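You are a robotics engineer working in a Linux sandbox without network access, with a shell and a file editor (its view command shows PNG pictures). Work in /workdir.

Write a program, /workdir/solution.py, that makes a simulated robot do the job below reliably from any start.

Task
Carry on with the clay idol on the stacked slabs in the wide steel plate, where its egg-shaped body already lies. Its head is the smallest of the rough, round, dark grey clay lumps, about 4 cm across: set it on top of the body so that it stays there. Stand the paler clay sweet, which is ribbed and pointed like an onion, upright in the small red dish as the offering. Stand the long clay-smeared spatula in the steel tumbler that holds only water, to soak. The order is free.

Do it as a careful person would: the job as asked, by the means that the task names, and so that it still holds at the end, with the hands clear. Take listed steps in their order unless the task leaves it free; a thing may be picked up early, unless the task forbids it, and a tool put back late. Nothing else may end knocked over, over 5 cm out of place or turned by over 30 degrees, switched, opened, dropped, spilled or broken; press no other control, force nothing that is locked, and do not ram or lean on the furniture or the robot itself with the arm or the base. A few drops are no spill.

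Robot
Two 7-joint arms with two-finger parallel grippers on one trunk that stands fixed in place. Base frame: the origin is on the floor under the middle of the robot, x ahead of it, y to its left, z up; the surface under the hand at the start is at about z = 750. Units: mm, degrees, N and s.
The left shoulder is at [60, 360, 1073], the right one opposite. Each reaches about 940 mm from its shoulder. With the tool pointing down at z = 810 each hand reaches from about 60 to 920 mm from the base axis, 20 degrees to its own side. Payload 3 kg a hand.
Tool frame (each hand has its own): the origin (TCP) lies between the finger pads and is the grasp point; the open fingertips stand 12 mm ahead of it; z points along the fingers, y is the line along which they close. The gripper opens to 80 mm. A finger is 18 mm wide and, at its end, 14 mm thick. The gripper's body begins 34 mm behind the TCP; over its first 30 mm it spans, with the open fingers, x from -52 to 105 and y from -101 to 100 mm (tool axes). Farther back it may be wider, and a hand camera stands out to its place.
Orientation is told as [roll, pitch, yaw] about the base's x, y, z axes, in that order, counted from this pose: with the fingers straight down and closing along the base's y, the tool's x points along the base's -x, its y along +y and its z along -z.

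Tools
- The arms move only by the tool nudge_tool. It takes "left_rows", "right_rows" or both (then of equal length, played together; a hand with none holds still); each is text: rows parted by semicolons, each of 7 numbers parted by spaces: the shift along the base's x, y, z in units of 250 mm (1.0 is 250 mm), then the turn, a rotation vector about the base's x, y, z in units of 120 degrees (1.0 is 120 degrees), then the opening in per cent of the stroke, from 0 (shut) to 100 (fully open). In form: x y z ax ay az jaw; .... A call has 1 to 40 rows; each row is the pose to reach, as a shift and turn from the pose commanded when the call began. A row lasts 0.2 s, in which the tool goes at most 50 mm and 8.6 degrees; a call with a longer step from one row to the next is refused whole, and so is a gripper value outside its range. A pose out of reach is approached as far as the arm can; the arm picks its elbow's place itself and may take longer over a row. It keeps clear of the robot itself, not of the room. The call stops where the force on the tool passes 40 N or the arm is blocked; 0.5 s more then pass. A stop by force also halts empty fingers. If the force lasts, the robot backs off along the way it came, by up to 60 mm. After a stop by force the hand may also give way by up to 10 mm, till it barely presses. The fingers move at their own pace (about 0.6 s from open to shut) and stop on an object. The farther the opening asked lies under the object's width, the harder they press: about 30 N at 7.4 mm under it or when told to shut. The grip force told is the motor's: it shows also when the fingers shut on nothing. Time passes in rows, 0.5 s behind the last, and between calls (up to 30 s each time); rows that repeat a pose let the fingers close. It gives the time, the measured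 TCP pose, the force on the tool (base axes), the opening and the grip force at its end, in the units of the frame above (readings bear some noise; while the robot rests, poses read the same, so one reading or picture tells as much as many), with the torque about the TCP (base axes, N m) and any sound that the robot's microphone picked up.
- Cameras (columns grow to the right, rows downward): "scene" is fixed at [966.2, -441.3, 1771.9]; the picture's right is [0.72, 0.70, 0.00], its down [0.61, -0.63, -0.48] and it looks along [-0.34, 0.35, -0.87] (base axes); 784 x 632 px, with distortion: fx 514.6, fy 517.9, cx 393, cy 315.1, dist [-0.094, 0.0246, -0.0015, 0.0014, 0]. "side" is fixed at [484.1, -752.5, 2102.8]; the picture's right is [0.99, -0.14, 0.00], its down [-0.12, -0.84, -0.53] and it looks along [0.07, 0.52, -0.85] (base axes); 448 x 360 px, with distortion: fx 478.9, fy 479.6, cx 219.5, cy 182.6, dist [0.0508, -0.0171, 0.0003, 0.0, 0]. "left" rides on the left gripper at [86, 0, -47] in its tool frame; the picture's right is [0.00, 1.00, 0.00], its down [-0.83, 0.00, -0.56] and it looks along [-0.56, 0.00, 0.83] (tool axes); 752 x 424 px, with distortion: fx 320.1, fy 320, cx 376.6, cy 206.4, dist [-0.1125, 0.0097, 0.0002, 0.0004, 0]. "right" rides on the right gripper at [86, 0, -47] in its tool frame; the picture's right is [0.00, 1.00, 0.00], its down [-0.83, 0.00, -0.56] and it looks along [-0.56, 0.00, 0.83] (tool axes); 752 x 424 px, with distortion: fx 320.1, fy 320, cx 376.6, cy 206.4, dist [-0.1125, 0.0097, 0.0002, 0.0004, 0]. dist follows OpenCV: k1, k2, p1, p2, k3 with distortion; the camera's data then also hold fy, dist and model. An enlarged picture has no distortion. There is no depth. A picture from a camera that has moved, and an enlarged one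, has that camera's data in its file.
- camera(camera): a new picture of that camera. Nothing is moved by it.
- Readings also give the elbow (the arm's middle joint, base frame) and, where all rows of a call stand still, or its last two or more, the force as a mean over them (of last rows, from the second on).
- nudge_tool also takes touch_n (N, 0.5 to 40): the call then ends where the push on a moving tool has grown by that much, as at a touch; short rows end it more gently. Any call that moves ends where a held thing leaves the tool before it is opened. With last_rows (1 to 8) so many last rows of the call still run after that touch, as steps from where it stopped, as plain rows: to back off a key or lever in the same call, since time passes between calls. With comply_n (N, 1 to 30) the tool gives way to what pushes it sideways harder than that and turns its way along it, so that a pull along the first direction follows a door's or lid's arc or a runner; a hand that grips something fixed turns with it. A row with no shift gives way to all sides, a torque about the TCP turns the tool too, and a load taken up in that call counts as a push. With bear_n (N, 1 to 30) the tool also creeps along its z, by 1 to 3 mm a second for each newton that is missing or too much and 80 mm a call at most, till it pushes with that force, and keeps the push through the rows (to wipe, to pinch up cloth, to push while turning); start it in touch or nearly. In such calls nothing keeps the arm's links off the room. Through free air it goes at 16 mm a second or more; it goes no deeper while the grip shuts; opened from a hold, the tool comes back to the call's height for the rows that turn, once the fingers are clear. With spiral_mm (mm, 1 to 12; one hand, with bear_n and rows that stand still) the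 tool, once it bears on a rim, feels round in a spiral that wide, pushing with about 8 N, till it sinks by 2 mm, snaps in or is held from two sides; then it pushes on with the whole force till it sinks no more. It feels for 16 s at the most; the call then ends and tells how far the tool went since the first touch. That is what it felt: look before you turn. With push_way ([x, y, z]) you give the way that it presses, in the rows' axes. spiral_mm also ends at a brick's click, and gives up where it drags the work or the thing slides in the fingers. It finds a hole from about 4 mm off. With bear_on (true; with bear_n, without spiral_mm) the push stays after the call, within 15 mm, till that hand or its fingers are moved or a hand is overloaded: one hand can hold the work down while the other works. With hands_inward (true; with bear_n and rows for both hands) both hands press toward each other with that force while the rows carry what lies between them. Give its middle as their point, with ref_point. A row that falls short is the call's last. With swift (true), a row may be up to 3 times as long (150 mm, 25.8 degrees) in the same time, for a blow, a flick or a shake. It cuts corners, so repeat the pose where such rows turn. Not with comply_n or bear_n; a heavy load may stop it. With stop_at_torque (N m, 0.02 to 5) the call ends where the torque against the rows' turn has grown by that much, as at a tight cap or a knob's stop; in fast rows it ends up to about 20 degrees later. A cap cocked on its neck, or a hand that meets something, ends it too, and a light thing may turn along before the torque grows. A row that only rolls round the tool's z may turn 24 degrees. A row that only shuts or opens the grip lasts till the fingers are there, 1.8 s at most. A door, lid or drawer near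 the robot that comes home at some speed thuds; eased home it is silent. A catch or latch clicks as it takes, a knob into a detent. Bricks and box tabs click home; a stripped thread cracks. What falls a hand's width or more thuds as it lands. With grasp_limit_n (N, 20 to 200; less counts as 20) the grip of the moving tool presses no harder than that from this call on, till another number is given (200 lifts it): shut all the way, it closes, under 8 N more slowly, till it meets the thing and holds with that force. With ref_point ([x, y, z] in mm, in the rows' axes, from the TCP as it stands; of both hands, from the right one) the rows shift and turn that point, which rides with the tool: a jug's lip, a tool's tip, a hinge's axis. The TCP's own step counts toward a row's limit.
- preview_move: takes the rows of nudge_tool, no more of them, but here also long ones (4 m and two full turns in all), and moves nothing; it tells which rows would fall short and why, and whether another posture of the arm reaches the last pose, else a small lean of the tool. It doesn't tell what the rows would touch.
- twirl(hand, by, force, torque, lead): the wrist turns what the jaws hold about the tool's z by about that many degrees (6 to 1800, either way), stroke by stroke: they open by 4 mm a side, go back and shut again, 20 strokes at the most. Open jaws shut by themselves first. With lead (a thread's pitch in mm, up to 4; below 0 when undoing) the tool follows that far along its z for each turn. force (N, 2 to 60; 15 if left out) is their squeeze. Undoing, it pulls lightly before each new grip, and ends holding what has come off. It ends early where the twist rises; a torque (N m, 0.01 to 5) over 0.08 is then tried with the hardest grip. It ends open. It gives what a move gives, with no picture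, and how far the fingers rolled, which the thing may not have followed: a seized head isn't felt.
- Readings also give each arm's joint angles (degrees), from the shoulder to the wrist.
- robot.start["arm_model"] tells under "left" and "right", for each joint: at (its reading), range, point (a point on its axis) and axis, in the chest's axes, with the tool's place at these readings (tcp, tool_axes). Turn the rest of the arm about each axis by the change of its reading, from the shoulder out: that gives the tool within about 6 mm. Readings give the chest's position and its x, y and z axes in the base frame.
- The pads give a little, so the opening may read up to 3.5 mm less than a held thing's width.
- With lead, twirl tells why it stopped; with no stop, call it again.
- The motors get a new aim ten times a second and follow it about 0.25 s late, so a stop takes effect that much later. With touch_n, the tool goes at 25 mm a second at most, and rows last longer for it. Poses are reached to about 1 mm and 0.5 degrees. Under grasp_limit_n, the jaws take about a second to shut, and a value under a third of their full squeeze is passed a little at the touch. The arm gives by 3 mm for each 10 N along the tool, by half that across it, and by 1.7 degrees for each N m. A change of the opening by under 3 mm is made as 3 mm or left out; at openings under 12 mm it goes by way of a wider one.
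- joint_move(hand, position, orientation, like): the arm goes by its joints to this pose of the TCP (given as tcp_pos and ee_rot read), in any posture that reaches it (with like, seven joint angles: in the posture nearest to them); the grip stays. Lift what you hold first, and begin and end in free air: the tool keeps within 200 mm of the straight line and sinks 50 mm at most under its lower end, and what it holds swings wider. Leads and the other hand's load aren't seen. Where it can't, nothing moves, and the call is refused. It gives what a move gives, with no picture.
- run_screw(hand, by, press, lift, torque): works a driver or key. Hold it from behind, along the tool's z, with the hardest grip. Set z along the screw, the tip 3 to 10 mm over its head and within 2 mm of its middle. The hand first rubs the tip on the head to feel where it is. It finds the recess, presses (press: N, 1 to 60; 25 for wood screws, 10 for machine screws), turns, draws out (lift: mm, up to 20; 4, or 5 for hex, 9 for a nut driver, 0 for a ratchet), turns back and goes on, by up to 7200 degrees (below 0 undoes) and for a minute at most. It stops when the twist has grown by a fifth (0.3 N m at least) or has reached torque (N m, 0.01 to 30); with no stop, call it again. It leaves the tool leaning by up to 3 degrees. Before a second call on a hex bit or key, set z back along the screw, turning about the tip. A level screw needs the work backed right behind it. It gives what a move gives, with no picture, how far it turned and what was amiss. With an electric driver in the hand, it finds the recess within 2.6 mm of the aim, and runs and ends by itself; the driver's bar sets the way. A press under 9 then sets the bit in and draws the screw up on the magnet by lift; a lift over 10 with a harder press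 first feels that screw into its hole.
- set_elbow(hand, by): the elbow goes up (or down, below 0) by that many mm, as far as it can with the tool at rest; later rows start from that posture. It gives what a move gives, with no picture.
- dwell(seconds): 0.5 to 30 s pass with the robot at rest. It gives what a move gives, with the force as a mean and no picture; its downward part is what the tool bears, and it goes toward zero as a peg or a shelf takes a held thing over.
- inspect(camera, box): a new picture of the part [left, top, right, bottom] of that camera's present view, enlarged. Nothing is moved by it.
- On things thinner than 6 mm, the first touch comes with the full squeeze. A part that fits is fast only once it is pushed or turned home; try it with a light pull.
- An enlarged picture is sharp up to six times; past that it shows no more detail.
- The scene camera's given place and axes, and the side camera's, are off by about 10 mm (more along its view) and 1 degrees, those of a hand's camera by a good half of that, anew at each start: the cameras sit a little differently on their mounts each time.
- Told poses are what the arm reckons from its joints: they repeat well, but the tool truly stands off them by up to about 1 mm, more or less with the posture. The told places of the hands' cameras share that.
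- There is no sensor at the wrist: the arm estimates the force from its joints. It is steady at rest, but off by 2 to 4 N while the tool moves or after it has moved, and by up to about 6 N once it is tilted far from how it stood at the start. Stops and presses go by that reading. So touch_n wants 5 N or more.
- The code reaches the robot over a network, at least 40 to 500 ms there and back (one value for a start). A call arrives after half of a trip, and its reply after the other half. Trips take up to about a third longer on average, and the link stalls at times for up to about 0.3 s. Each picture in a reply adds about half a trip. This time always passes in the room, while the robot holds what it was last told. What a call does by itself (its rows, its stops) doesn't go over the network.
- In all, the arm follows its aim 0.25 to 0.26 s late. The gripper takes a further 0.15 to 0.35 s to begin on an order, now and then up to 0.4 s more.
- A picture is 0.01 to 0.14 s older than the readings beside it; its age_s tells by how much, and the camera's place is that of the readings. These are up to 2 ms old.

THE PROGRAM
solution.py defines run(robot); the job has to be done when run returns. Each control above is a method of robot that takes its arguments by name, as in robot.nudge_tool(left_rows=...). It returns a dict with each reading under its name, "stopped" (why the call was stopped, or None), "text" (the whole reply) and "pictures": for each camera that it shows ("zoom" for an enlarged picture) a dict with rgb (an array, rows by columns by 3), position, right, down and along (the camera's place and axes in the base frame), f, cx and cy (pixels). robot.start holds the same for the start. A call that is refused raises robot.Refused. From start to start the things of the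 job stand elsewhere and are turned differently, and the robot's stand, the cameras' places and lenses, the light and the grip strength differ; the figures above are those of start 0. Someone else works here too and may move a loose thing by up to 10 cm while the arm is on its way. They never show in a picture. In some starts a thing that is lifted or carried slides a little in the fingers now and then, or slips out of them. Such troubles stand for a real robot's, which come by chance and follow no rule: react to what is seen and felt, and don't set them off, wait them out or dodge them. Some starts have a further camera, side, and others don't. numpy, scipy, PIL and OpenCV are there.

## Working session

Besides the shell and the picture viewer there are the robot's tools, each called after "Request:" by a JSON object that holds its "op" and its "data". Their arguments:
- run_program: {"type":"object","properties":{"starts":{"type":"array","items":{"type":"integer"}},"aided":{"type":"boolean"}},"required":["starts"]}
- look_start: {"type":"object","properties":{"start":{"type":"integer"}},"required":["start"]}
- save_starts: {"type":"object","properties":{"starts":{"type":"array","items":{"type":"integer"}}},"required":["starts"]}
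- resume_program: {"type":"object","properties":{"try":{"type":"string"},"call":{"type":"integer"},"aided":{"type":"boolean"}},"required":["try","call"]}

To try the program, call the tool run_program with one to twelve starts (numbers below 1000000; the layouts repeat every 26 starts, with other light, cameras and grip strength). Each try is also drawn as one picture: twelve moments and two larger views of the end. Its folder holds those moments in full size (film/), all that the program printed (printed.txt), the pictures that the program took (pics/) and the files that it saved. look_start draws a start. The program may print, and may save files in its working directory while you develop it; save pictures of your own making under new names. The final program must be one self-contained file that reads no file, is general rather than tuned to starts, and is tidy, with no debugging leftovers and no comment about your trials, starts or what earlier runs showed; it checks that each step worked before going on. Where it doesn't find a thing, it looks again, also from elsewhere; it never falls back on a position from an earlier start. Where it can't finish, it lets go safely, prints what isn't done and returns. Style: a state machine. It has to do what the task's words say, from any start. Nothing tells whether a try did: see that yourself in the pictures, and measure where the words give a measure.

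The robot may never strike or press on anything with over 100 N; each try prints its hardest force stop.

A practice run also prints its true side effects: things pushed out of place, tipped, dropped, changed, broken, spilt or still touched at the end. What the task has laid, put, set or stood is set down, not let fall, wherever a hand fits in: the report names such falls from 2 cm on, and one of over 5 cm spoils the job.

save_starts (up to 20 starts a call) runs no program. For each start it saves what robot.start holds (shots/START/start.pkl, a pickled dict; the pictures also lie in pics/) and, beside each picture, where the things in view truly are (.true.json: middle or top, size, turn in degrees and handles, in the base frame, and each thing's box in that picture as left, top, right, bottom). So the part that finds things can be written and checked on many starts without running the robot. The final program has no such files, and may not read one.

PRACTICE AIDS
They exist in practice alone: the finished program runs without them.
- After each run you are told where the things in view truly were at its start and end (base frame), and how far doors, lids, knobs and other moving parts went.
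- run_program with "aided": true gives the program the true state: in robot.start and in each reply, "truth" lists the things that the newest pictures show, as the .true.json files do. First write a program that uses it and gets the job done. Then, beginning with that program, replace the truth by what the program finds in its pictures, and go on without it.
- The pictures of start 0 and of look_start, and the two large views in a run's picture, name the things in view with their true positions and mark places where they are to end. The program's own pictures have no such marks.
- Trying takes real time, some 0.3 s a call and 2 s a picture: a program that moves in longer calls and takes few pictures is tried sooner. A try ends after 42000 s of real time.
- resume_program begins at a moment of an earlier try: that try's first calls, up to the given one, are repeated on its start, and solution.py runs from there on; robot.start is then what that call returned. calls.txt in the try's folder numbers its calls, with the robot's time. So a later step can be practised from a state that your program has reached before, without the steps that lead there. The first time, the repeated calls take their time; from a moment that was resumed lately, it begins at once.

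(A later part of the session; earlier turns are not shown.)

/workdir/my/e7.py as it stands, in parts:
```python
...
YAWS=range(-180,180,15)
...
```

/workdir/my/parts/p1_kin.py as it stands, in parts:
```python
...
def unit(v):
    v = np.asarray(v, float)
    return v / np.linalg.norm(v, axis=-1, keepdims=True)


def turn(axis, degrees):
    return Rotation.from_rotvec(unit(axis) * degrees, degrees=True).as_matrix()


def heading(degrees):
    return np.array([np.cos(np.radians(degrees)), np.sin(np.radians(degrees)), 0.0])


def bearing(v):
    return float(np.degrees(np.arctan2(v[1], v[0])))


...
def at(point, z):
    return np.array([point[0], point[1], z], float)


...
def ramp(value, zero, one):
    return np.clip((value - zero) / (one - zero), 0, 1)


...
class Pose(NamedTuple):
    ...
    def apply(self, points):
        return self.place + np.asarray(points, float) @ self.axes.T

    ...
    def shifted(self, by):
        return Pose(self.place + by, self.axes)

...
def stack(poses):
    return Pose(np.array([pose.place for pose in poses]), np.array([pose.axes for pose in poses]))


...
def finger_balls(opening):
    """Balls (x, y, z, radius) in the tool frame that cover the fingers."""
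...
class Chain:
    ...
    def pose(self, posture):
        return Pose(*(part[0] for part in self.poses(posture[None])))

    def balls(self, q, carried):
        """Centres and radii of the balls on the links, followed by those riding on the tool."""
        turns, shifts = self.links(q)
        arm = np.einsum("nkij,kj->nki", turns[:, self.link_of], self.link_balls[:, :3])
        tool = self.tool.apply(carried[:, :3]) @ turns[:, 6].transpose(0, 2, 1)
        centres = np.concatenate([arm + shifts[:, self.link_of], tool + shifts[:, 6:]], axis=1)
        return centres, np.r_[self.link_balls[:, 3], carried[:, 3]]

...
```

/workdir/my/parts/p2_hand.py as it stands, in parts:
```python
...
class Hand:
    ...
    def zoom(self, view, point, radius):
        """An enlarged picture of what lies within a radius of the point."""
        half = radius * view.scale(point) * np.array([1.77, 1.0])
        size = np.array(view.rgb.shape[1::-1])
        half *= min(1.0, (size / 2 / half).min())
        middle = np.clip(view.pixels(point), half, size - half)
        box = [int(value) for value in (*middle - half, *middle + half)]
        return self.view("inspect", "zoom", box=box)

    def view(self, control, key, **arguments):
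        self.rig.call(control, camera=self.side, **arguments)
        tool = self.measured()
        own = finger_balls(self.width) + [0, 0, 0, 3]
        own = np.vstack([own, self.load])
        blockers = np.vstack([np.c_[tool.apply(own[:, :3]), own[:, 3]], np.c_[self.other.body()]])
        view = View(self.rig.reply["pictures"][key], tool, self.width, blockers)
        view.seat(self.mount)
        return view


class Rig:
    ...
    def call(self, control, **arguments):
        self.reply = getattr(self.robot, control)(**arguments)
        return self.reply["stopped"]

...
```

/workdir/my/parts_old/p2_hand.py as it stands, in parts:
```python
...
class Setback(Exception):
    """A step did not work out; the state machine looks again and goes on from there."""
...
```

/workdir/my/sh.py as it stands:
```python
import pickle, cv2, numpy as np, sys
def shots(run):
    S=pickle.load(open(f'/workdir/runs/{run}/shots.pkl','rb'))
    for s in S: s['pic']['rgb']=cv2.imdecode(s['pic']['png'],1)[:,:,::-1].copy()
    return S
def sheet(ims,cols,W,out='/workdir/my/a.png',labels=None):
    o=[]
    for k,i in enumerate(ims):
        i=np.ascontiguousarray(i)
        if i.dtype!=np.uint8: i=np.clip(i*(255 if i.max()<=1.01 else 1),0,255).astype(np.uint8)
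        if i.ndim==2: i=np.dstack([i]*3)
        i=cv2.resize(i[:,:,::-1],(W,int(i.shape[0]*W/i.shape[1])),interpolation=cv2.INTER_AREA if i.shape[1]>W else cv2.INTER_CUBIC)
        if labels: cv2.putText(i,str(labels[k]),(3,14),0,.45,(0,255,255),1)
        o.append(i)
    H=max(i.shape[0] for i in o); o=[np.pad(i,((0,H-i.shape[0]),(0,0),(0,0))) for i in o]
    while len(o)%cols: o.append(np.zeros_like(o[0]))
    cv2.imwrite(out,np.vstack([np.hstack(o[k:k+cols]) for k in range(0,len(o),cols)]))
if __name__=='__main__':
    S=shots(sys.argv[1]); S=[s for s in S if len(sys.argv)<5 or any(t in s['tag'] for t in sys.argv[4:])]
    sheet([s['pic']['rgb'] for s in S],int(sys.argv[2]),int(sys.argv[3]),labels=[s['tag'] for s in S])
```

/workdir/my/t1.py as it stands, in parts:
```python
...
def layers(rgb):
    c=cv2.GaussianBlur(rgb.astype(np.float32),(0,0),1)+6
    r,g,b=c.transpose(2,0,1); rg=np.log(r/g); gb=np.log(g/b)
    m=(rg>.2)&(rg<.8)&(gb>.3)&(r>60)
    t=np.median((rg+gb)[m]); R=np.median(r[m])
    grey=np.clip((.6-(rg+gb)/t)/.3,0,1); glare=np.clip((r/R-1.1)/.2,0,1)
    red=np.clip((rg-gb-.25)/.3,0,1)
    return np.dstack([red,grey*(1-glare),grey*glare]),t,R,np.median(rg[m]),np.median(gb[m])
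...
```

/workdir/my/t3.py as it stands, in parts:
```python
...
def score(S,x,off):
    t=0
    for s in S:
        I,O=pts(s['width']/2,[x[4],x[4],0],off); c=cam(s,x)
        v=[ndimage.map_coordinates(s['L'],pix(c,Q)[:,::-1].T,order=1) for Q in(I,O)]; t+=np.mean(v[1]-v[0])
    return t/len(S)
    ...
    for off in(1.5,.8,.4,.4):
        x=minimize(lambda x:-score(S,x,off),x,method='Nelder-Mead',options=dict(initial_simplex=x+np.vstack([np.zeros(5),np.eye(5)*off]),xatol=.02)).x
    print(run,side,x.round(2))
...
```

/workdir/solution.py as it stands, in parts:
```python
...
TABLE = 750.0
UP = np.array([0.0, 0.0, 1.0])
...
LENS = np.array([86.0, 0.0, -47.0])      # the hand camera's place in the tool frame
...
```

```bash
cd /workdir; cat > my/parts/p3_sight.py <<'E'
# --------------------------------------------------------------------------- pictures

class Grid:
    """Square cells over the table; rows run along x and columns along y."""

    def __init__(self, low, high, cell):
        self.low, self.cell = np.array(low[:2], float), cell
        self.x, self.y = np.meshgrid(np.arange(low[0], high[0], cell),
                                     np.arange(low[1], high[1], cell), indexing="ij")

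    @classmethod
    def around(cls, centre, span, cell):
        return cls(np.subtract(centre[:2], span), np.add(centre[:2], span), cell)

    def points(self, z):
        return np.stack([self.x, self.y, np.broadcast_to(z, self.x.shape)], axis=-1)

    def distance(self, point):
        return np.hypot(self.x - point[0], self.y - point[1])

    def read(self, values, points):
        cells = np.rint((points[..., :2] - self.low) / self.cell).astype(int)
        cells = np.clip(cells, 0, np.array(values.shape) - 1)
        return values[cells[..., 0], cells[..., 1]]


def blur(image, sigma):
    return cv2.GaussianBlur(image.astype(np.float32), (0, 0), sigma)


class View:
    """A hand camera's picture, split into colour layers that can be read at points in space."""

    def __init__(self, picture, tool, width, blockers, table=None):
        self.rgb, self.tool, self.width, self.blockers = picture["rgb"], tool, width, blockers
        self.told = np.array([picture[name] for name in ("right", "down", "along")], float)
        self.focal = np.array([picture["f"], picture.get("fy", picture["f"])], float)
        self.middle = np.array([picture["cx"], picture["cy"]], float)
        self.dist = np.array(picture.get("dist", np.zeros(5)), float)
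        red, green, blue = np.log(blur(self.rgb, 1) + 6).transpose(2, 0, 1)
        self.table = table or self.table_colour(red, green, blue)
        tint, light = (red - blue) / self.table[0], np.exp(red - self.table[1])
        reddish = ramp(red - 2 * green + blue, 0.25, 0.55)
        pale = np.maximum(ramp(tint, 0.6, 0.3), ramp(light, 0.33, 0.23)) * (1 - reddish)
        self.layers = {"red": reddish, "pale": pale, "grey": pale * ramp(light, 1.35, 1.15),
                       "covered": np.maximum(pale, reddish), "tint": tint, "light": light,
                       "shade": (red + green + blue) / 3}
        self.seat(np.zeros(4))

    @staticmethod
    def table_colour(red, green, blue):
        """The orange top's tint and brightness in this picture."""
        top = (red - green > 0.2) & (red - green < 0.8) & (green - blue > 0.25) & (red > 4.1)
        if top.mean() < 0.01:
            raise Setback("the table is not in sight")
        return np.median((red - blue)[top]), np.median(red[top])

    def seat(self, mount):
        """Take the camera to be shifted and rolled so on its mount."""
        self.eye = self.tool.apply(LENS + mount[:3])
        self.axes = self.told @ turn(self.told[2], mount[3]).T
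        self.hidden = None

    def pixels(self, points):
        x, y, z = np.moveaxis((points - self.eye) @ self.axes.T, -1, 0)
        x, y = x / np.maximum(z, 1), y / np.maximum(z, 1)
        r2 = x * x + y * y
        k1, k2, p1, p2 = self.dist[:4]
        near = np.minimum(r2, 4)
        gain = 1 + k1 * near + k2 * near * near
        flat = np.stack([x * gain + 2 * p1 * x * y + p2 * (near + 2 * x * x),
                         y * gain + 2 * p2 * x * y + p1 * (near + 2 * y * y)], axis=-1)
        return np.clip(self.middle + self.focal * flat, -5000, 5000)

    def scale(self, point):
        """Pixels to a millimetre at that point."""
        return self.focal[0] / max((point - self.eye) @ self.axes[2], 20)

    def hide(self):
        """0 where the picture shows the room, NaN where the robot is in the way."""
        rows, columns = self.rgb.shape[:2]
        pixels = np.stack(np.meshgrid(np.arange(2, columns, 4.0), np.arange(2, rows, 4.0)), axis=-1)
        lens = np.array([[self.focal[0], 0, self.middle[0]], [0, self.focal[1], self.middle[1]], [0, 0, 1]])
        flat = cv2.undistortPoints(pixels.reshape(-1, 1, 2), lens, self.dist)[:, 0]
        rays = unit(np.c_[flat, np.ones(len(flat))] @ self.axes)
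        blocked = passes(self.eye, rays, self.blockers).reshape(pixels.shape[:2])
        blocked = cv2.resize(blocked.astype(np.uint8), (columns, rows), interpolation=cv2.INTER_NEAREST)
        return np.where(blocked, np.nan, 0).astype(np.float32)

    def read(self, image, pixels):
        """Values at pixels; NaN outside the picture."""
        where = pixels.astype(np.float32).reshape(-1, pixels.shape[-2], 2)
        values = cv2.remap(image, where, None, cv2.INTER_LINEAR, borderValue=np.nan)
        return values.reshape(pixels.shape[:-1])

    def read_free(self, layer, pixels):
        """A layer's values at pixels; NaN also where the robot is in the way."""
        if self.hidden is None:
            self.hidden = self.hide()
        return self.read(self.layers[layer], pixels) + self.read(self.hidden, pixels)

    def sample(self, layer, points):
        return self.read_free(layer, self.pixels(points))


def passes(eye, rays, balls):
    """Which rays from the eye go through one of the balls."""
    offsets = balls[:, :3] - eye
    along = rays @ offsets.T
    return ((along > 0) & ((offsets ** 2).sum(axis=1) - along ** 2 < balls[:, 3] ** 2)).any(axis=1)


def mean_of(values, missing, axis=None):
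    """Mean of the values that are not NaN."""
    count = np.isfinite(values).sum(axis=axis)
    return np.where(count > 0, np.nansum(values, axis=axis) / np.maximum(count, 1), missing)


def climb(score, start, steps):
    """The nearby parameters that score best."""
    simplex = start + np.vstack([np.zeros(len(start)), np.diag(steps)])
    return minimize(lambda x: -score(x), start, method="Nelder-Mead",
                    options={"initial_simplex": simplex, "xatol": 0.1, "fatol": 0.002}).x


def find_mount(views):
    """The camera's shift and roll on its mount, from the edges of the dark finger pads."""
    def edge(width, out):
        points = [(8.75, side * (width / 2 + y), 12 + out) for side in (-1, 1) for y in range(3, 9)]
        points += [(8.75, side * (width / 2 + 9.3 + 0.75 * out), z)
                   for side in (-1, 1) for z in range(-2, 11, 2)]
        return np.array(points)

    def contrast(shifts, reach):
        total = 0
        for view in views:
            for sign in (-1, 1):
                pixels = view.pixels(view.tool.apply(edge(view.width, sign * reach) - shifts[:, None]))
                light = np.minimum(view.read(view.layers["light"], pixels), 0.8)
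                total = total + sign * mean_of(light, 0.4, axis=1)
        return total / len(views)

    def seated(mount, reach):
        for view in views:
            view.seat(mount)
        return contrast(np.zeros((1, 3)), reach)[0]

    seated(np.zeros(4), 1)
    shifts = np.mgrid[-18:19:1.5, -15:16:1.5, -18:19:1.5].reshape(3, -1).T
    mount = np.r_[shifts[np.argmax(contrast(shifts, 1.5))], 0]
    for reach in (1.0, 0.4):
        mount = climb(lambda x: 10 * seated(x, reach), mount, [reach] * 4)
    if seated(mount, 1.0) < 0.2:
        raise Setback("a hand camera does not show its fingers")
    return mount


# --------------------------------------------------------------------------- the things

def lathe(*profile):
    """Points on a solid of revolution with this (radius, height) profile."""
    return np.array([radius * heading(angle) + z * UP for radius, z in profile for angle in YAWS])


def rod(*stations):
    """Points on a round rod along x, from (x, z, radius) stations."""
    return np.array([(x, radius * np.cos(a), z + radius * np.sin(a))
                     for x, z, radius in stations for a in np.arange(12) * np.pi / 6])


class Shape(NamedTuple):
    """A thing as the cameras and the planner know it. Its frame starts under it, on the table."""
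    layer: str                           # the colour layer that shows it
    level: float                         # height of its outline as seen from above
    parts: list                          # convex point clouds
    balls: np.ndarray
    turns: bool = False                  # whether its yaw matters


SWEET_BELLY, SWEET_TIP = 11.5, 45.0
DISH_FLOOR, DISH_RIM = TABLE + 6, TABLE + 24
TUMBLER_FLOOR, TUMBLER_RIM = TABLE + 7, TABLE + 98
SPATULA_TIP = np.array([207.0, 0.0, 19.0])
SHAPES = {
    "head": Shape("grey", 17, [lathe((9, 0), (17, 6), (20.5, 14), (20.5, 20), (17, 28), (8, 34))],
                  np.array([[0, 0, 19, 19.0]])),
    "sweet": Shape("grey", 14, [lathe((11, 0), (17, 5), (19, SWEET_BELLY), (18.3, 16.4), (15.8, 22.7),
                                      (2, SWEET_TIP))],
                   np.array([[0, 0, 17, 17], [0, 0, 38, 7.0]])),
    "dish": Shape("red", 24, [lathe((20, 0), (30, 11), (35, 24))], np.array([[0, 0, -12, 36.0]])),
    "tumbler": Shape("pale", 98, [lathe((35, 98))], np.array([[0, 0, 62, 37.0]])),
    "spatula": Shape("grey", 11,
                     [rod((0, 7.2, 4), (5, 7.6, 7), (50, 11.5, 7.3), (92, 16.2, 6.3), (105, 17.6, 4.5)),
                      np.array([(x, side * y, z) for side in (-1, 1) for x, y, z in
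                                ((126, 2, 1), (134, 10, 2), (143, 13.5, 4), (205, 3, 18.5), (207, 1, 19))])],
                     np.array([(7, 0, 8, 8), (28, 0, 10, 8), (48, 0, 11, 8), (68, 0, 13, 8), (88, 0, 15, 8),
                               (106, 0, 17, 7), (125, 0, 7, 7), (145, 0, 13, 13), (165, 0, 11, 11),
                               (183, 0, 14, 8), (200, 0, 17, 6.0)]), turns=True),
}


def middle_of(name, pose):
    return pose.apply(np.vstack(SHAPES[name].parts).mean(axis=0))


def resting(name, pose, floor=TABLE):
    """The pose, raised or lowered till the thing rests on the floor."""
    return pose.shifted((floor - pose.apply(np.vstack(SHAPES[name].parts))[:, 2].min()) * UP)


def outline_match(view, shape, pose):
    """How much more of the thing's colour lies just inside its outline than just outside.

    1 is a perfect match; NaN tells that too little of it is in view.
    """
    samples = []
    for part in shape.parts:
        points = pose.apply(part)
        hull = cv2.convexHull(view.pixels(points).astype(np.float32))[:, 0]
        hull = np.vstack([hull, hull[:1]])
        run = np.r_[0, np.cumsum(np.linalg.norm(np.diff(hull, axis=0), axis=1))]
        if run[-1] < 10:
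            return np.nan
        rim = np.stack([np.interp(np.arange(64) * run[-1] / 64, run, axis) for axis in hull.T], axis=1)
        outward = unit((np.roll(rim, -1, axis=0) - np.roll(rim, 1, axis=0))[:, ::-1] * [1, -1] + 1e-9)
        outward *= np.sign((outward * (rim - rim.mean(axis=0))).sum()) * view.scale(points.mean(axis=0))
        offsets = np.array([-6, -3, -1.2, 1.2, 3, 6])[:, None, None]
        samples.append(view.read_free(shape.layer, rim + offsets * outward))
    samples = np.hstack(samples)
    steps = samples[:3].mean(axis=0) - samples[3:].mean(axis=0)
    return np.nanmean(steps) if np.isfinite(steps).mean() > 0.55 else np.nan


def match(views, shape, pose):
    return float(mean_of(np.array([outline_match(view, shape, pose) for view in views]), -1.0))


def fit(views, shape, pose, turns=False):
    """Slide a thing over the table till its outline fits the views. Gives (match, pose)."""
    views = [view for view in views if np.isfinite(outline_match(view, shape, pose))]
    if not views:
        return -1.0, pose
    pivot = pose.apply(shape.balls[:, :3].mean(axis=0))

    def moved(x):
        swivel = turn(UP, x[2] if len(x) > 2 else 0)
        return Pose(pivot + swivel @ (pose.place - pivot) + [x[0], x[1], 0], swivel @ pose.axes)

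    count = 3 if turns or shape.turns else 2
    best = moved(climb(lambda x: match(views, shape, moved(x)), np.zeros(count), [3, 3, 3][:count]))
    return match(views, shape, best), best


def from_above(views, layer, grid, z, missing):
    """A layer at that height, as the mean over the views."""
    points = grid.points(z)
    return mean_of(np.array([view.sample(layer, points) for view in views]), missing, axis=0)


def stencil(shape, yaw, cell):
    """A filter that answers to the thing's top view, centred on the middle of its balls."""
    centre = shape.balls[:, :3].mean(axis=0)
    parts = [((part - centre) @ turn(UP, yaw).T)[:, 1::-1] / cell for part in shape.parts]
    half = int(np.abs(np.vstack(parts)).max() + 16 / cell)
    mask = np.zeros((2 * half + 1,) * 2, np.uint8)
    for part in parts:
        cv2.fillConvexPoly(mask, cv2.convexHull(np.rint((part + half) * 16).astype(np.int32)), 1, shift=4)
    inside = ndimage.distance_transform_edt(mask) > 1
    away = ndimage.distance_transform_edt(1 - mask) * cell
    around = (away > 4) & (away < 14)
    return (inside / inside.sum() - around / around.sum()).astype(np.float32)


def scan(views, shape, grid, count):
    """The likeliest places of a thing on the table, fitted. Gives (match, pose), the best first."""
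    top = from_above(views, shape.layer, grid, TABLE + shape.level, 0.35).astype(np.float32)
    yaws = range(0, 360, 5) if shape.turns else [0]
    answers = np.array([cv2.filter2D(top, -1, stencil(shape, yaw, grid.cell)) for yaw in yaws])
    answer, found = answers.max(axis=0), []
    for _ in range(count):
        cell = np.unravel_index(np.argmax(answer), answer.shape)
        if answer[cell] < 0.25:
            break
        centre = np.array([grid.x[cell], grid.y[cell], TABLE])
        answer[grid.distance(centre) < 30] = 0
        yaw = yaws[np.argmax(answers[:, cell[0], cell[1]])]
        for axes in (turn(UP, yaw + flip) for flip in ((0, 180) if shape.turns else (0,))):
            origin = centre - axes @ at(shape.balls[:, :3].mean(axis=0), 0)
            found.append(fit(views, shape, Pose(origin, axes)))
    return sorted(found, key=lambda entry: -entry[0])


def ribs(view, centre):
    """Whether the ridges on a small round thing run together in a point, like a sweet's.

    Gives the share of its shading that agrees (about 0.5 for a rough lump) and the point's offset.
    """
    across = unit(np.cross(view.axes[1], centre - view.eye))
    plane = np.array([across, unit(np.cross(centre - view.eye, across))])
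    spots = np.mgrid[-18:18.1:0.25, -18:18.1:0.25].transpose(1, 2, 0)
    patch = view.read(view.layers["shade"], view.pixels(centre + spots @ plane))
    patch = np.nan_to_num(patch, nan=float(mean_of(patch, 0.0)))
    slopes = np.stack(np.gradient(blur(patch, 2) - blur(patch, 10)), axis=-1)[::3, ::3]
    inner = np.linalg.norm(spots[::3, ::3], axis=-1) < 14
    spots, slopes = spots[::3, ::3][inner], slopes[inner]
    size = np.linalg.norm(slopes, axis=1, keepdims=True)
    slopes = slopes / (size + np.median(size) + 1e-9)
    tips = np.mgrid[-34:35, -34:35].reshape(2, -1).T + 0.1
    radial = (unit(spots - tips[:, None]) * slopes).sum(axis=2)
    share = 1 - (radial ** 2).sum(axis=1) / max((slopes ** 2).sum(), 1e-9)
    return float(share.max()), tips[np.argmax(share)] @ plane


# --------------------------------------------------------------------------- the room

def boundary(profile, places, rising):
    """Where a profile of how covered the table is steps up (or down) most, and by how much."""
    window = np.r_[np.ones(12), -np.ones(12)] / 12
    steps = np.convolve(profile, window if rising else -window, mode="valid")
    best = int(np.nanargmax(np.nan_to_num(steps, nan=-1)))
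    return (places[best + 11] + places[best + 12]) / 2, steps[best]


def find_bounds(views):
    """The table's near edge (x) and the wall at its left end (y)."""
    grid = Grid((120, -500), (640, 800), 2.5)
    covered = from_above(views, "covered", grid, TABLE, np.nan)
    edge, clear_edge = boundary(mean_of(covered[:, grid.y[0] < 400], np.nan, axis=1), grid.x[:, 0], False)
    beyond = (grid.x[:, 0] > edge + 20) & (grid.x[:, 0] < edge + 300)
    wall, clear_wall = boundary(mean_of(covered[beyond], np.nan, axis=0), grid.y[0], True)
    if not min(clear_edge, clear_wall) > 0.35:
        raise Setback("the table's edges are not clear")
    return edge, wall


def find_vase(views, grid):
    """Where the tall dark red vase stands, or None: the nearest end of a large red patch."""
    found = []
    for view in views:
        red = np.nan_to_num(view.sample("red", grid.points(TABLE + 30)))
        labels, count = ndimage.label(blur(red, 3) > 0.4)
        for label in range(1, count + 1):
            patch = labels == label
            if patch.sum() * grid.cell ** 2 > 9000:
                reach = grid.distance(view.eye)
                front = patch & (reach < reach[patch].min() + 25)
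                foot = np.array([grid.x[front].mean(), grid.y[front].mean(), 0])
                found.append((patch.sum(), foot + 50 * unit(at(foot - view.eye, 0))))
    return max(found, key=lambda entry: entry[0])[1] if found else None


def find_clutter(views, grid):
    """For each cell, how far it is from the nearest large thing that covers the table."""
    points = grid.points(TABLE + 10)
    covered = np.fmin.reduce([view.sample("covered", points) for view in views])
    large = ndimage.binary_opening(blur(np.nan_to_num(covered), 2) > 0.5, iterations=int(24 / grid.cell))
    large[grid.distance((0, 0)) < 1] = True
    return (ndimage.distance_transform_edt(~large) - ndimage.distance_transform_edt(large)) * grid.cell


PLATE_RADIUS, PLATE_RIM = 160.0, TABLE + 20


def find_plate(views, grid):
    """The middle of the wide plate with the blue-grey slabs, and how well it matches."""
    def disc(image, inner, outer):
        half = int(outer / grid.cell) + 1
        reach = np.hypot(*np.mgrid[-half:half + 1, -half:half + 1]) * grid.cell
        ring = ((reach >= inner) & (reach < outer)).astype(np.float32)
        return cv2.filter2D(image.astype(np.float32), -1, ring / ring.sum())

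    covered = from_above(views, "covered", grid, PLATE_RIM, 0.5)
    slabs = ramp(from_above(views, "tint", grid, PLATE_RIM, 0.3), 0.15, -0.05)
    answer = (disc(covered, PLATE_RADIUS - 25, PLATE_RADIUS) - disc(covered, PLATE_RADIUS + 4, PLATE_RADIUS + 25)
              + disc(slabs, 0, 75))
    cell = np.unravel_index(np.argmax(answer), answer.shape)
    return float(answer[cell]), np.array([grid.x[cell], grid.y[cell], TABLE])


def relief(views, grid):
    """Heights of textured surfaces, from where the views agree; NaN where they do not."""
    details = []
    for view in views:
        size = view.scale(at(grid.points(TABLE).mean(axis=(0, 1)), TABLE + 50)) * grid.cell
        detail = blur(view.layers["shade"], 0.6 * size) - blur(view.layers["shade"], 2.5 * size)
        details.append(detail / np.sqrt(blur(detail ** 2, 3 * size) + 0.008 ** 2) + view.hide())
    heights = np.arange(TABLE + 4, TABLE + 116, 1.5)
    scores = []
    for z in heights:
        points = grid.points(z)
        seen = np.nan_to_num([view.read(detail, view.pixels(points)) for view, detail in zip(views, details)])
        power = (seen ** 2).sum(axis=0)
        agree = (seen.sum(axis=0) ** 2 - power) / (len(views) - 1)
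        scores.append(blur(agree, 3) / (blur(power, 3) + 0.1 * len(views)))
    return np.where(np.max(scores, axis=0) > 0.55, heights[np.argmax(scores, axis=0)], np.nan)


class Summit(NamedTuple):
    """The highest rounded thing in a relief."""
    top: np.ndarray
    lengthwise: np.ndarray
    area: float


def find_summit(heights, grid):
    smooth = ndimage.median_filter(np.nan_to_num(heights, nan=TABLE), size=int(9 / grid.cell) | 1)
    broad = ndimage.grey_opening(smooth, size=int(12 / grid.cell))
    peak = np.unravel_index(np.argmax(broad), broad.shape)
    labels, _ = ndimage.label(smooth > broad[peak] - 10)
    cap = ndimage.binary_fill_holes(labels == labels[peak])
    cells = np.c_[grid.x[cap], grid.y[cap]]
    lengthwise = np.linalg.eigh(np.cov(cells.T))[1][:, 1]
    return Summit(at(cells.mean(axis=0), np.percentile(smooth[cap], 90)), at(lengthwise, 0),
                  cap.sum() * grid.cell ** 2)


E
python - <<'E'
import re
p='/workdir/my/parts/p2_hand.py'; s=open(p).read()
s=s.replace('''        return self.view("inspect", "zoom", box=box)

    def view(self, control, key, **arguments):''','''        return self.view("inspect", "zoom", view.table, box=box)

    def view(self, control, key, table=None, **arguments):''')
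s=s.replace('''        own = finger_balls(self.width) + [0, 0, 0, 3]
        own = np.vstack([own, self.load])
''','''        own = np.vstack([finger_balls(self.width), self.load]) + [0, 0, 0, 3]
''')
s=s.replace("tool, self.width, blockers)","tool, self.width, blockers, table)")
s=s.replace("        self.reply = getattr(self.robot, control)(**arguments)\n","        self.reply = {**self.reply, **getattr(self.robot, control)(**arguments)}\n")
open(p,'w').write(s)
E
cat > my/lib.py <<'E'
import sys; sys.path.insert(0,'/workdir/my')
import glob, os, time
from sh import *
for f in sorted(glob.glob('/workdir/my/parts/p[0-9]_*.py')): exec(compile(open(f).read(),f,'exec'))
MOUNT_AXES=np.array([[0,1,0],[-.8269,0,-.5623],[-.5623,0,.8269]])
def oldviews(run):
    V=[]
    for s in shots(run):
        p=s['pic']; A=np.array([p['right'],p['down'],p['along']]).T@MOUNT_AXES; tool=Pose(p['position']-A@LENS,A)
        own=finger_balls(s['width'])+[0,0,0,3]
        v=View(p,tool,s['width'],np.c_[tool.apply(own[:,:3]),own[:,3]],tab if s['zoom'] else None); tab=v.table
        v.tag,v.zoom,v.side,v.truth=s['tag'],s['zoom'],s['side'],s['truth']; V.append(v)
    for side in('left','right'):
        m=find_mount([v for v in V if v.side==side and v.tag in('survey','final')]); print(run,side,m.round(2))
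        for v in V:
            if v.side==side: v.seat(m)
    return V
NAMES=dict(head='small stock lump',sweet='dry clay modak',dish='red diya',tumbler='rinsing tumbler',spatula='clay spatula',body='clay ball',plate='wide steel plate',vase='tall vase')
def TC(truth,n):
    t=truth.get(NAMES[n]); return None if t is None else np.array(t.get('centre',t.get('top')),float)
def err(truth,n,pose):
    c=TC(truth,n)
    if c is None: return None
    if n=='spatula': return np.round([*(pose.apply([102,0,0])-c)[:2],(bearing(pose.axes[:,0])-truth[NAMES[n]]['yaw']+180)%360-180],1)
    return np.round((pose.place-c)[:2],1)
E
cat > my/t4.py <<'E'
from lib import *
for run in('009_start0','009_start4','009_start8'):
    t=time.time(); V=oldviews(run); S=[v for v in V if v.tag=='survey' and not v.zoom]; T=V[-1].truth; T0=S[-1].truth; print('load',time.time()-t)
    edge,wall=find_bounds(S); print('bounds',edge,wall); g=Grid((edge+5,-800),(1000,wall-3),2.5)
    print('plate',find_plate(S,g),TC(T0,'plate'),'vase',find_vase(S,g))
    for n in SHAPES:
        t=time.time(); print(n,[(round(s,2),err(T0,n,p).tolist()) for s,p in scan(S,SHAPES[n],g,4 if n!='spatula' else 2)],round(time.time()-t,1))
    for v in V:
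        for n,tags in dict(head=('hover head',),sweet=('hover sweet','done sweet'),dish=('hover dish','done sweet'),spatula=('look spat','hover spat','around spat')).items():
            if v.tag in tags:
                c=TC(v.truth,n); p=Pose(at(c,TABLE+(6 if v.tag=='done sweet' and n=='sweet' else 0)))
                if n=='spatula': A=turn(UP,v.truth[NAMES[n]]['yaw']); p=Pose(at(c,TABLE)-102*A[:,0],A)
                s,p=fit([v],SHAPES[n],p); print('  ',v.tag,v.zoom,n,round(s,2),err(v.truth,n,p),end=' ')
                if n in('head','sweet'): r=ribs(v,p.apply([0,0,11.5])); print(round(r[0],2),r[1].round(1),end='')
                print()
    for tags in(('body0','body1','body2'),('done0','done1')):
      for z in(True,False):
        B=[v for v in V if v.tag in tags and v.zoom==z]
        if B:
            t=time.time(); b=TC(B[0].truth,'body'); g=Grid.around(b,70,1.); h=relief(B,g); s=find_summit(h,g); print('summit',tags[0],z,(s.top-at(b,0)).round(1),round(bearing(s.lengthwise)),s.area,TC(B[0].truth,'head')-at(b,0),round(time.time()-t,1))
            globals().setdefault('IM',[]).append(cv2.applyColorMap(np.uint8(np.clip((np.nan_to_num(h,nan=750)-750)*2.3,0,255)),cv2.COLORMAP_TURBO)[:,:,::-1])
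sheet(IM,4,400)
E
cd my; python t4.py
```

```text
009_start0 left [  4.51   0.16 -11.48   0.05]
009_start0 right [-2.28  3.54  8.59  0.12]
load 2.6307899951934814
bounds 258.75 548.75
plate (1.0411596298217773, array([721.25,  25.  , 750.  ])) [721.  26. 759.] vase None
head [(0.66, [-0.1, 0.6]), (0.56, [-84.7, 189.1]), (0.4, [125.9, -402.0]), (0.32, [-62.2, 485.1])] 0.2
sweet [(0.71, [0.3, 0.5]), (0.54, [83.8, -184.0]), (0.38, [211.7, -593.3]), (0.34, [21.8, 297.2])] 0.2
dish [(0.63, [-0.5, -0.0]), (0.63, [-0.5, -0.0]), (0.11, [403.3, 730.3])] 0.3
tumbler [(0.55, [-2.1, 3.1]), (0.34, [143.3, 436.2]), (0.31, [68.4, -288.0]), (0.15, [-213.2, 298.9])] 0.2
spatula [(0.84, [-0.8, -1.0, 0.2]), (0.84, [-1.4, -0.2, 0.2]), (0.54, [-2.0, 0.2, 179.5]), (0.54, [-1.9, 0.2, 179.6])] 1.6
   hover head False head 0.81 [-0.1  0.1] 0.61 [-18.9  13.4   0.2]
   hover head True head 0.83 [-0.1  0.6] 0.62 [-24.9  25.    0.5]
   look spat False spatula 0.92 [-1.2 -0.5  0.1] 
   look spat True spatula 0.96 [-0.6 -0.6 -0. ] 
   hover spat False spatula 0.92 [-0.4  0.2  0.2] 
   hover spat True spatula 0.93 [-0.2  0.5 -0.1] 
   around spat False spatula 0.88 [-0.7  0.5  0.1] 
summit body0 True [ 23.3  -5.  812.5] 94 735.0 [  1.   0. 923.] 0.7
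summit body0 False [ 23.3  -4.8 812.5] 94 743.0 [  1.   1. 923.] 0.6
summit done0 True [  2.4  -2.4 847. ] -169 637.0 [  0.   0. 832.] 0.4
summit done0 False [  1.6  -1.1 845.5] -176 898.0 [  0.   0. 832.] 0.4
009_start4 left [-1.64 -0.51 -2.22  0.32]
009_start4 right [ 2.76 -7.39 -3.33  1.01]
load 3.167417049407959
bounds 208.75 543.75
plate (0.9917788505554199, array([668.75,  25.  , 750.  ])) [671.  25. 759.] vase None
head [(0.67, [59.0, 165.0]), (0.67, [-1.1, -0.7]), (0.42, [125.5, -399.1]), (0.29, [-130.6, 280.9])] 0.1
sweet [(0.85, [-0.7, -1.8]), (0.51, [-58.7, -165.7]), (0.37, [-189.1, 115.6]), (0.37, [67.0, -570.0])] 0.2
dish [(0.83, [-3.2, 2.8]), (0.16, [370.0, 971.2]), (-1.0, [405.2, 1012.0])] 0.1
tumbler [(0.79, [-2.8, -0.9]), (0.35, [90.8, -163.1]), (0.31, [184.2, 553.3]), (-1.0, [-193.2, -76.0])] 0.1
spatula [(0.76, [0.6, -1.9, -0.7]), (0.76, [0.6, -1.8, -0.7]), (0.54, [2.2, -11.8, 179.7]), (0.52, [-0.1, -0.2, -179.9])] 1.5
   hover head False head 0.8 [0.6 0.3] 0.62 [-4.9 -5.1 -0.9]
   hover head True head 0.82 [0.8 0.3] 0.61 [-17.5  17.2 -12.7]
   hover sweet False sweet 0.98 [-2.  -1.5] 0.85 [22.6  7.7 13. ]
   hover sweet True sweet 0.99 [-2.  -1.1] 0.87 [17.7  5.5 10.1]
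   hover dish False dish 0.98 [-1.1  2.7] 
   hover dish True dish 0.99 [-0.9  2.2] 
   done sweet False sweet 0.86 [-0.5  0.7] 0.78 [  1.8 -16.6   9.5]
   done sweet False dish 0.98 [-0.9  2.7] 
   done sweet True sweet 0.84 [-0.4  0.3] 0.83 [  1.8 -17.4  10.1]
   done sweet True dish 1.0 [-0.9  2.3] 
   look spat False spatula 0.91 [-0.1 -0.4 -0.3] 
   look spat True spatula 0.96 [ 0.4 -0.6 -0.2] 
   hover spat False spatula 0.91 [-0.1  0.6 -0.3] 
   hover spat True spatula 0.95 [-0.   0.8 -0.3] 
   around spat False spatula 0.88 [ 0.5  0.3 -0.1] 
summit body0 True [ 15.    1.7 820. ] 177 3457.0 [  0.   0. 922.] 0.5
summit body0 False [ 16.2   3.  818.5] -174 3774.0 [  0.   0. 922.] 0.4
summit done0 True [-47.8 -65.7 856. ] -174 119.0 [ -1.   3. 832.] 0.3
summit done0 False [ 17.   10.8 856. ] -166 1842.0 [ -1.   3. 832.] 0.3Traceback (most recent call last):
  File "/workdir/my/t4.py", line 3, in <module>
    t=time.time(); V=oldviews(run); S=[v for v in V if v.tag=='survey' and not v.zoom]; T=V[-1].truth; T0=S[-1].truth; print('load',time.time()-t)
                     ~~~~~~~~^^^^^
  File "/workdir/my/lib.py", line 14, in oldviews
    m=find_mount([v for v in V if v.side==side and v.tag in('survey','final')]); print(run,side,m.round(2))
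  File "/workdir/my/parts/p3_sight.py", line 154, in find_mount
    raise Setback("a hand camera does not show its fingers")
lib.Setback: a hand camera does not show its fingers
```

View /workdir/my/a.png

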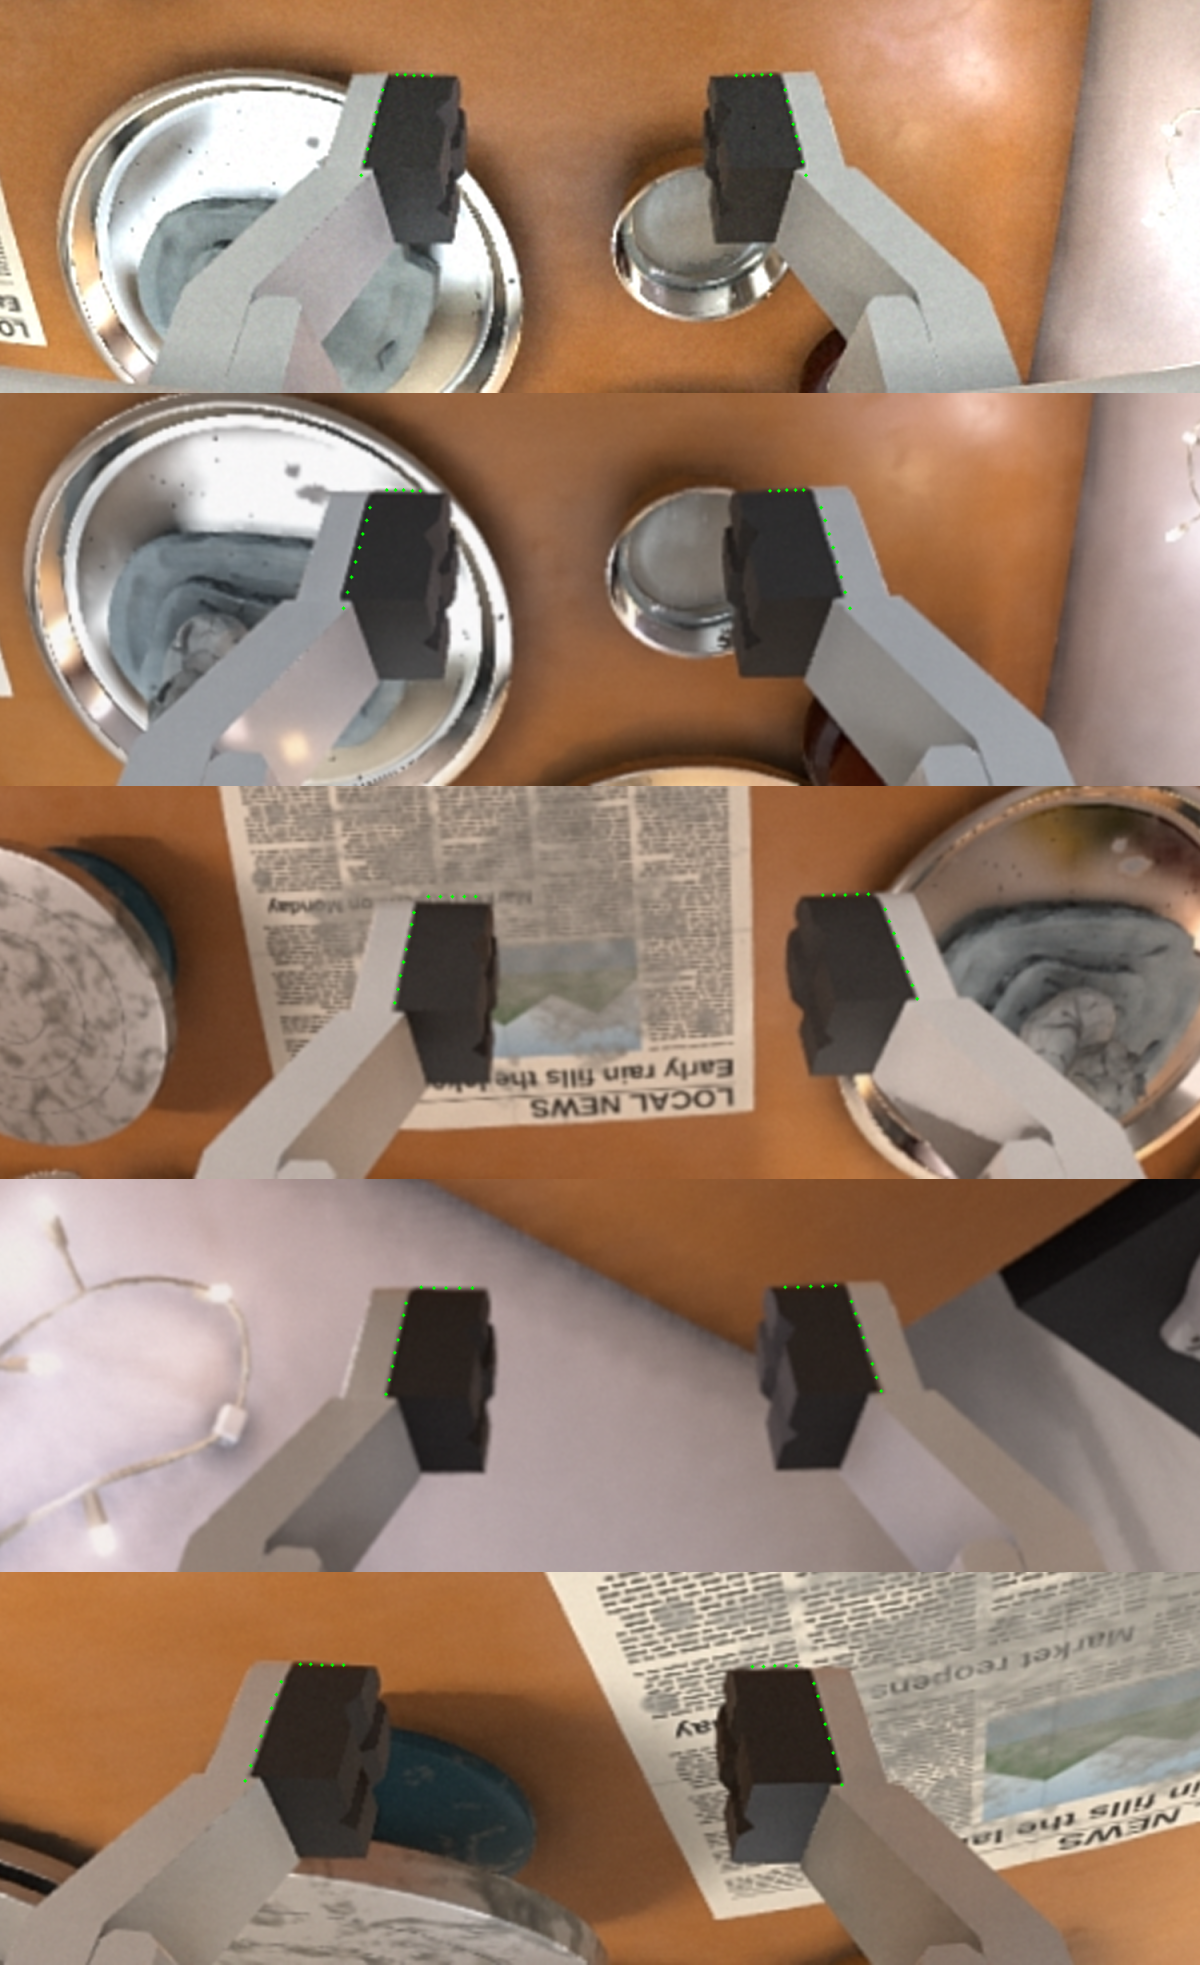

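```bash
cd /workdir/my; cat > t5.py <<'E'
from lib import *
IM=[]
for run in('009_start0','009_start4'):
    V=oldviews(run)
    for tags in(('body0','body1','body2'),('done0','done1')):
        B=[v for v in V if v.tag in tags and v.zoom]
        b=TC(B[0].truth,'body'); g=Grid.around(b,70,1.); h=relief(B,g); s=find_summit(h,g); print('summit',tags[0],(s.top-at(b,0)).round(1),round(bearing(s.lengthwise)),s.area,TC(B[0].truth,'head')-at(b,0),[v.eye.round() for v in B])
        IM+=[np.nan_to_num(B[0].sample('light',g.points(812)))*200,cv2.applyColorMap(np.uint8(np.clip((np.nan_to_num(h,nan=750)-750)*2.3,0,255)),cv2.COLORMAP_TURBO)[:,:,::-1]]
S=shots('009_start8')
for s in S:
    if s['tag']=='survey' and not s['zoom']:
        p=s['pic']; A=np.array([p['right'],p['down'],p['along']]).T@MOUNT_AXES; tool=Pose(p['position']-A@LENS,A); v=View(p,tool,s['width'],np.zeros((0,4)))
        try: print(find_mount([v]))
        except Setback: print('fail',s['side'],A.T@(v.eye-tool.place)-LENS)
        IM.append(v.layers['light'][200:,170:590]*200)
sheet(IM,4,400)
E
python t5.py
```

```text
009_start0 left [  4.51   0.16 -11.48   0.05]
009_start0 right [-2.28  3.54  8.59  0.12]
summit body0 [ 23.3  -5.  812.5] 94 735.0 [  1.   0. 923.] [array([ 763.,    5., 1028.]), array([ 762.,  -31., 1028.]), array([ 762.,   40., 1028.])]
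summit done0 [  2.4  -2.4 847. ] -169 637.0 [  0.   0. 832.] [array([ 761.,    5., 1028.]), array([ 762.,  -31., 1027.])]
009_start4 left [-1.64 -0.51 -2.22  0.32]
009_start4 right [ 2.76 -7.39 -3.33  1.01]
summit body0 [ 15.    1.7 820. ] 177 3457.0 [  0.   0. 922.] [array([597.,   6., 975.]), array([597.,  41., 975.]), array([596., -29., 975.])]
summit done0 [-47.8 -65.7 856. ] -174 119.0 [ -1.   3. 832.] [array([597.,   6., 974.]), array([597.,  41., 974.])]
[ 0.45563874 -5.37185696 -2.15034188  0.46460807]
[-4.99253441  4.6093708   0.27638935  0.14482492]
```

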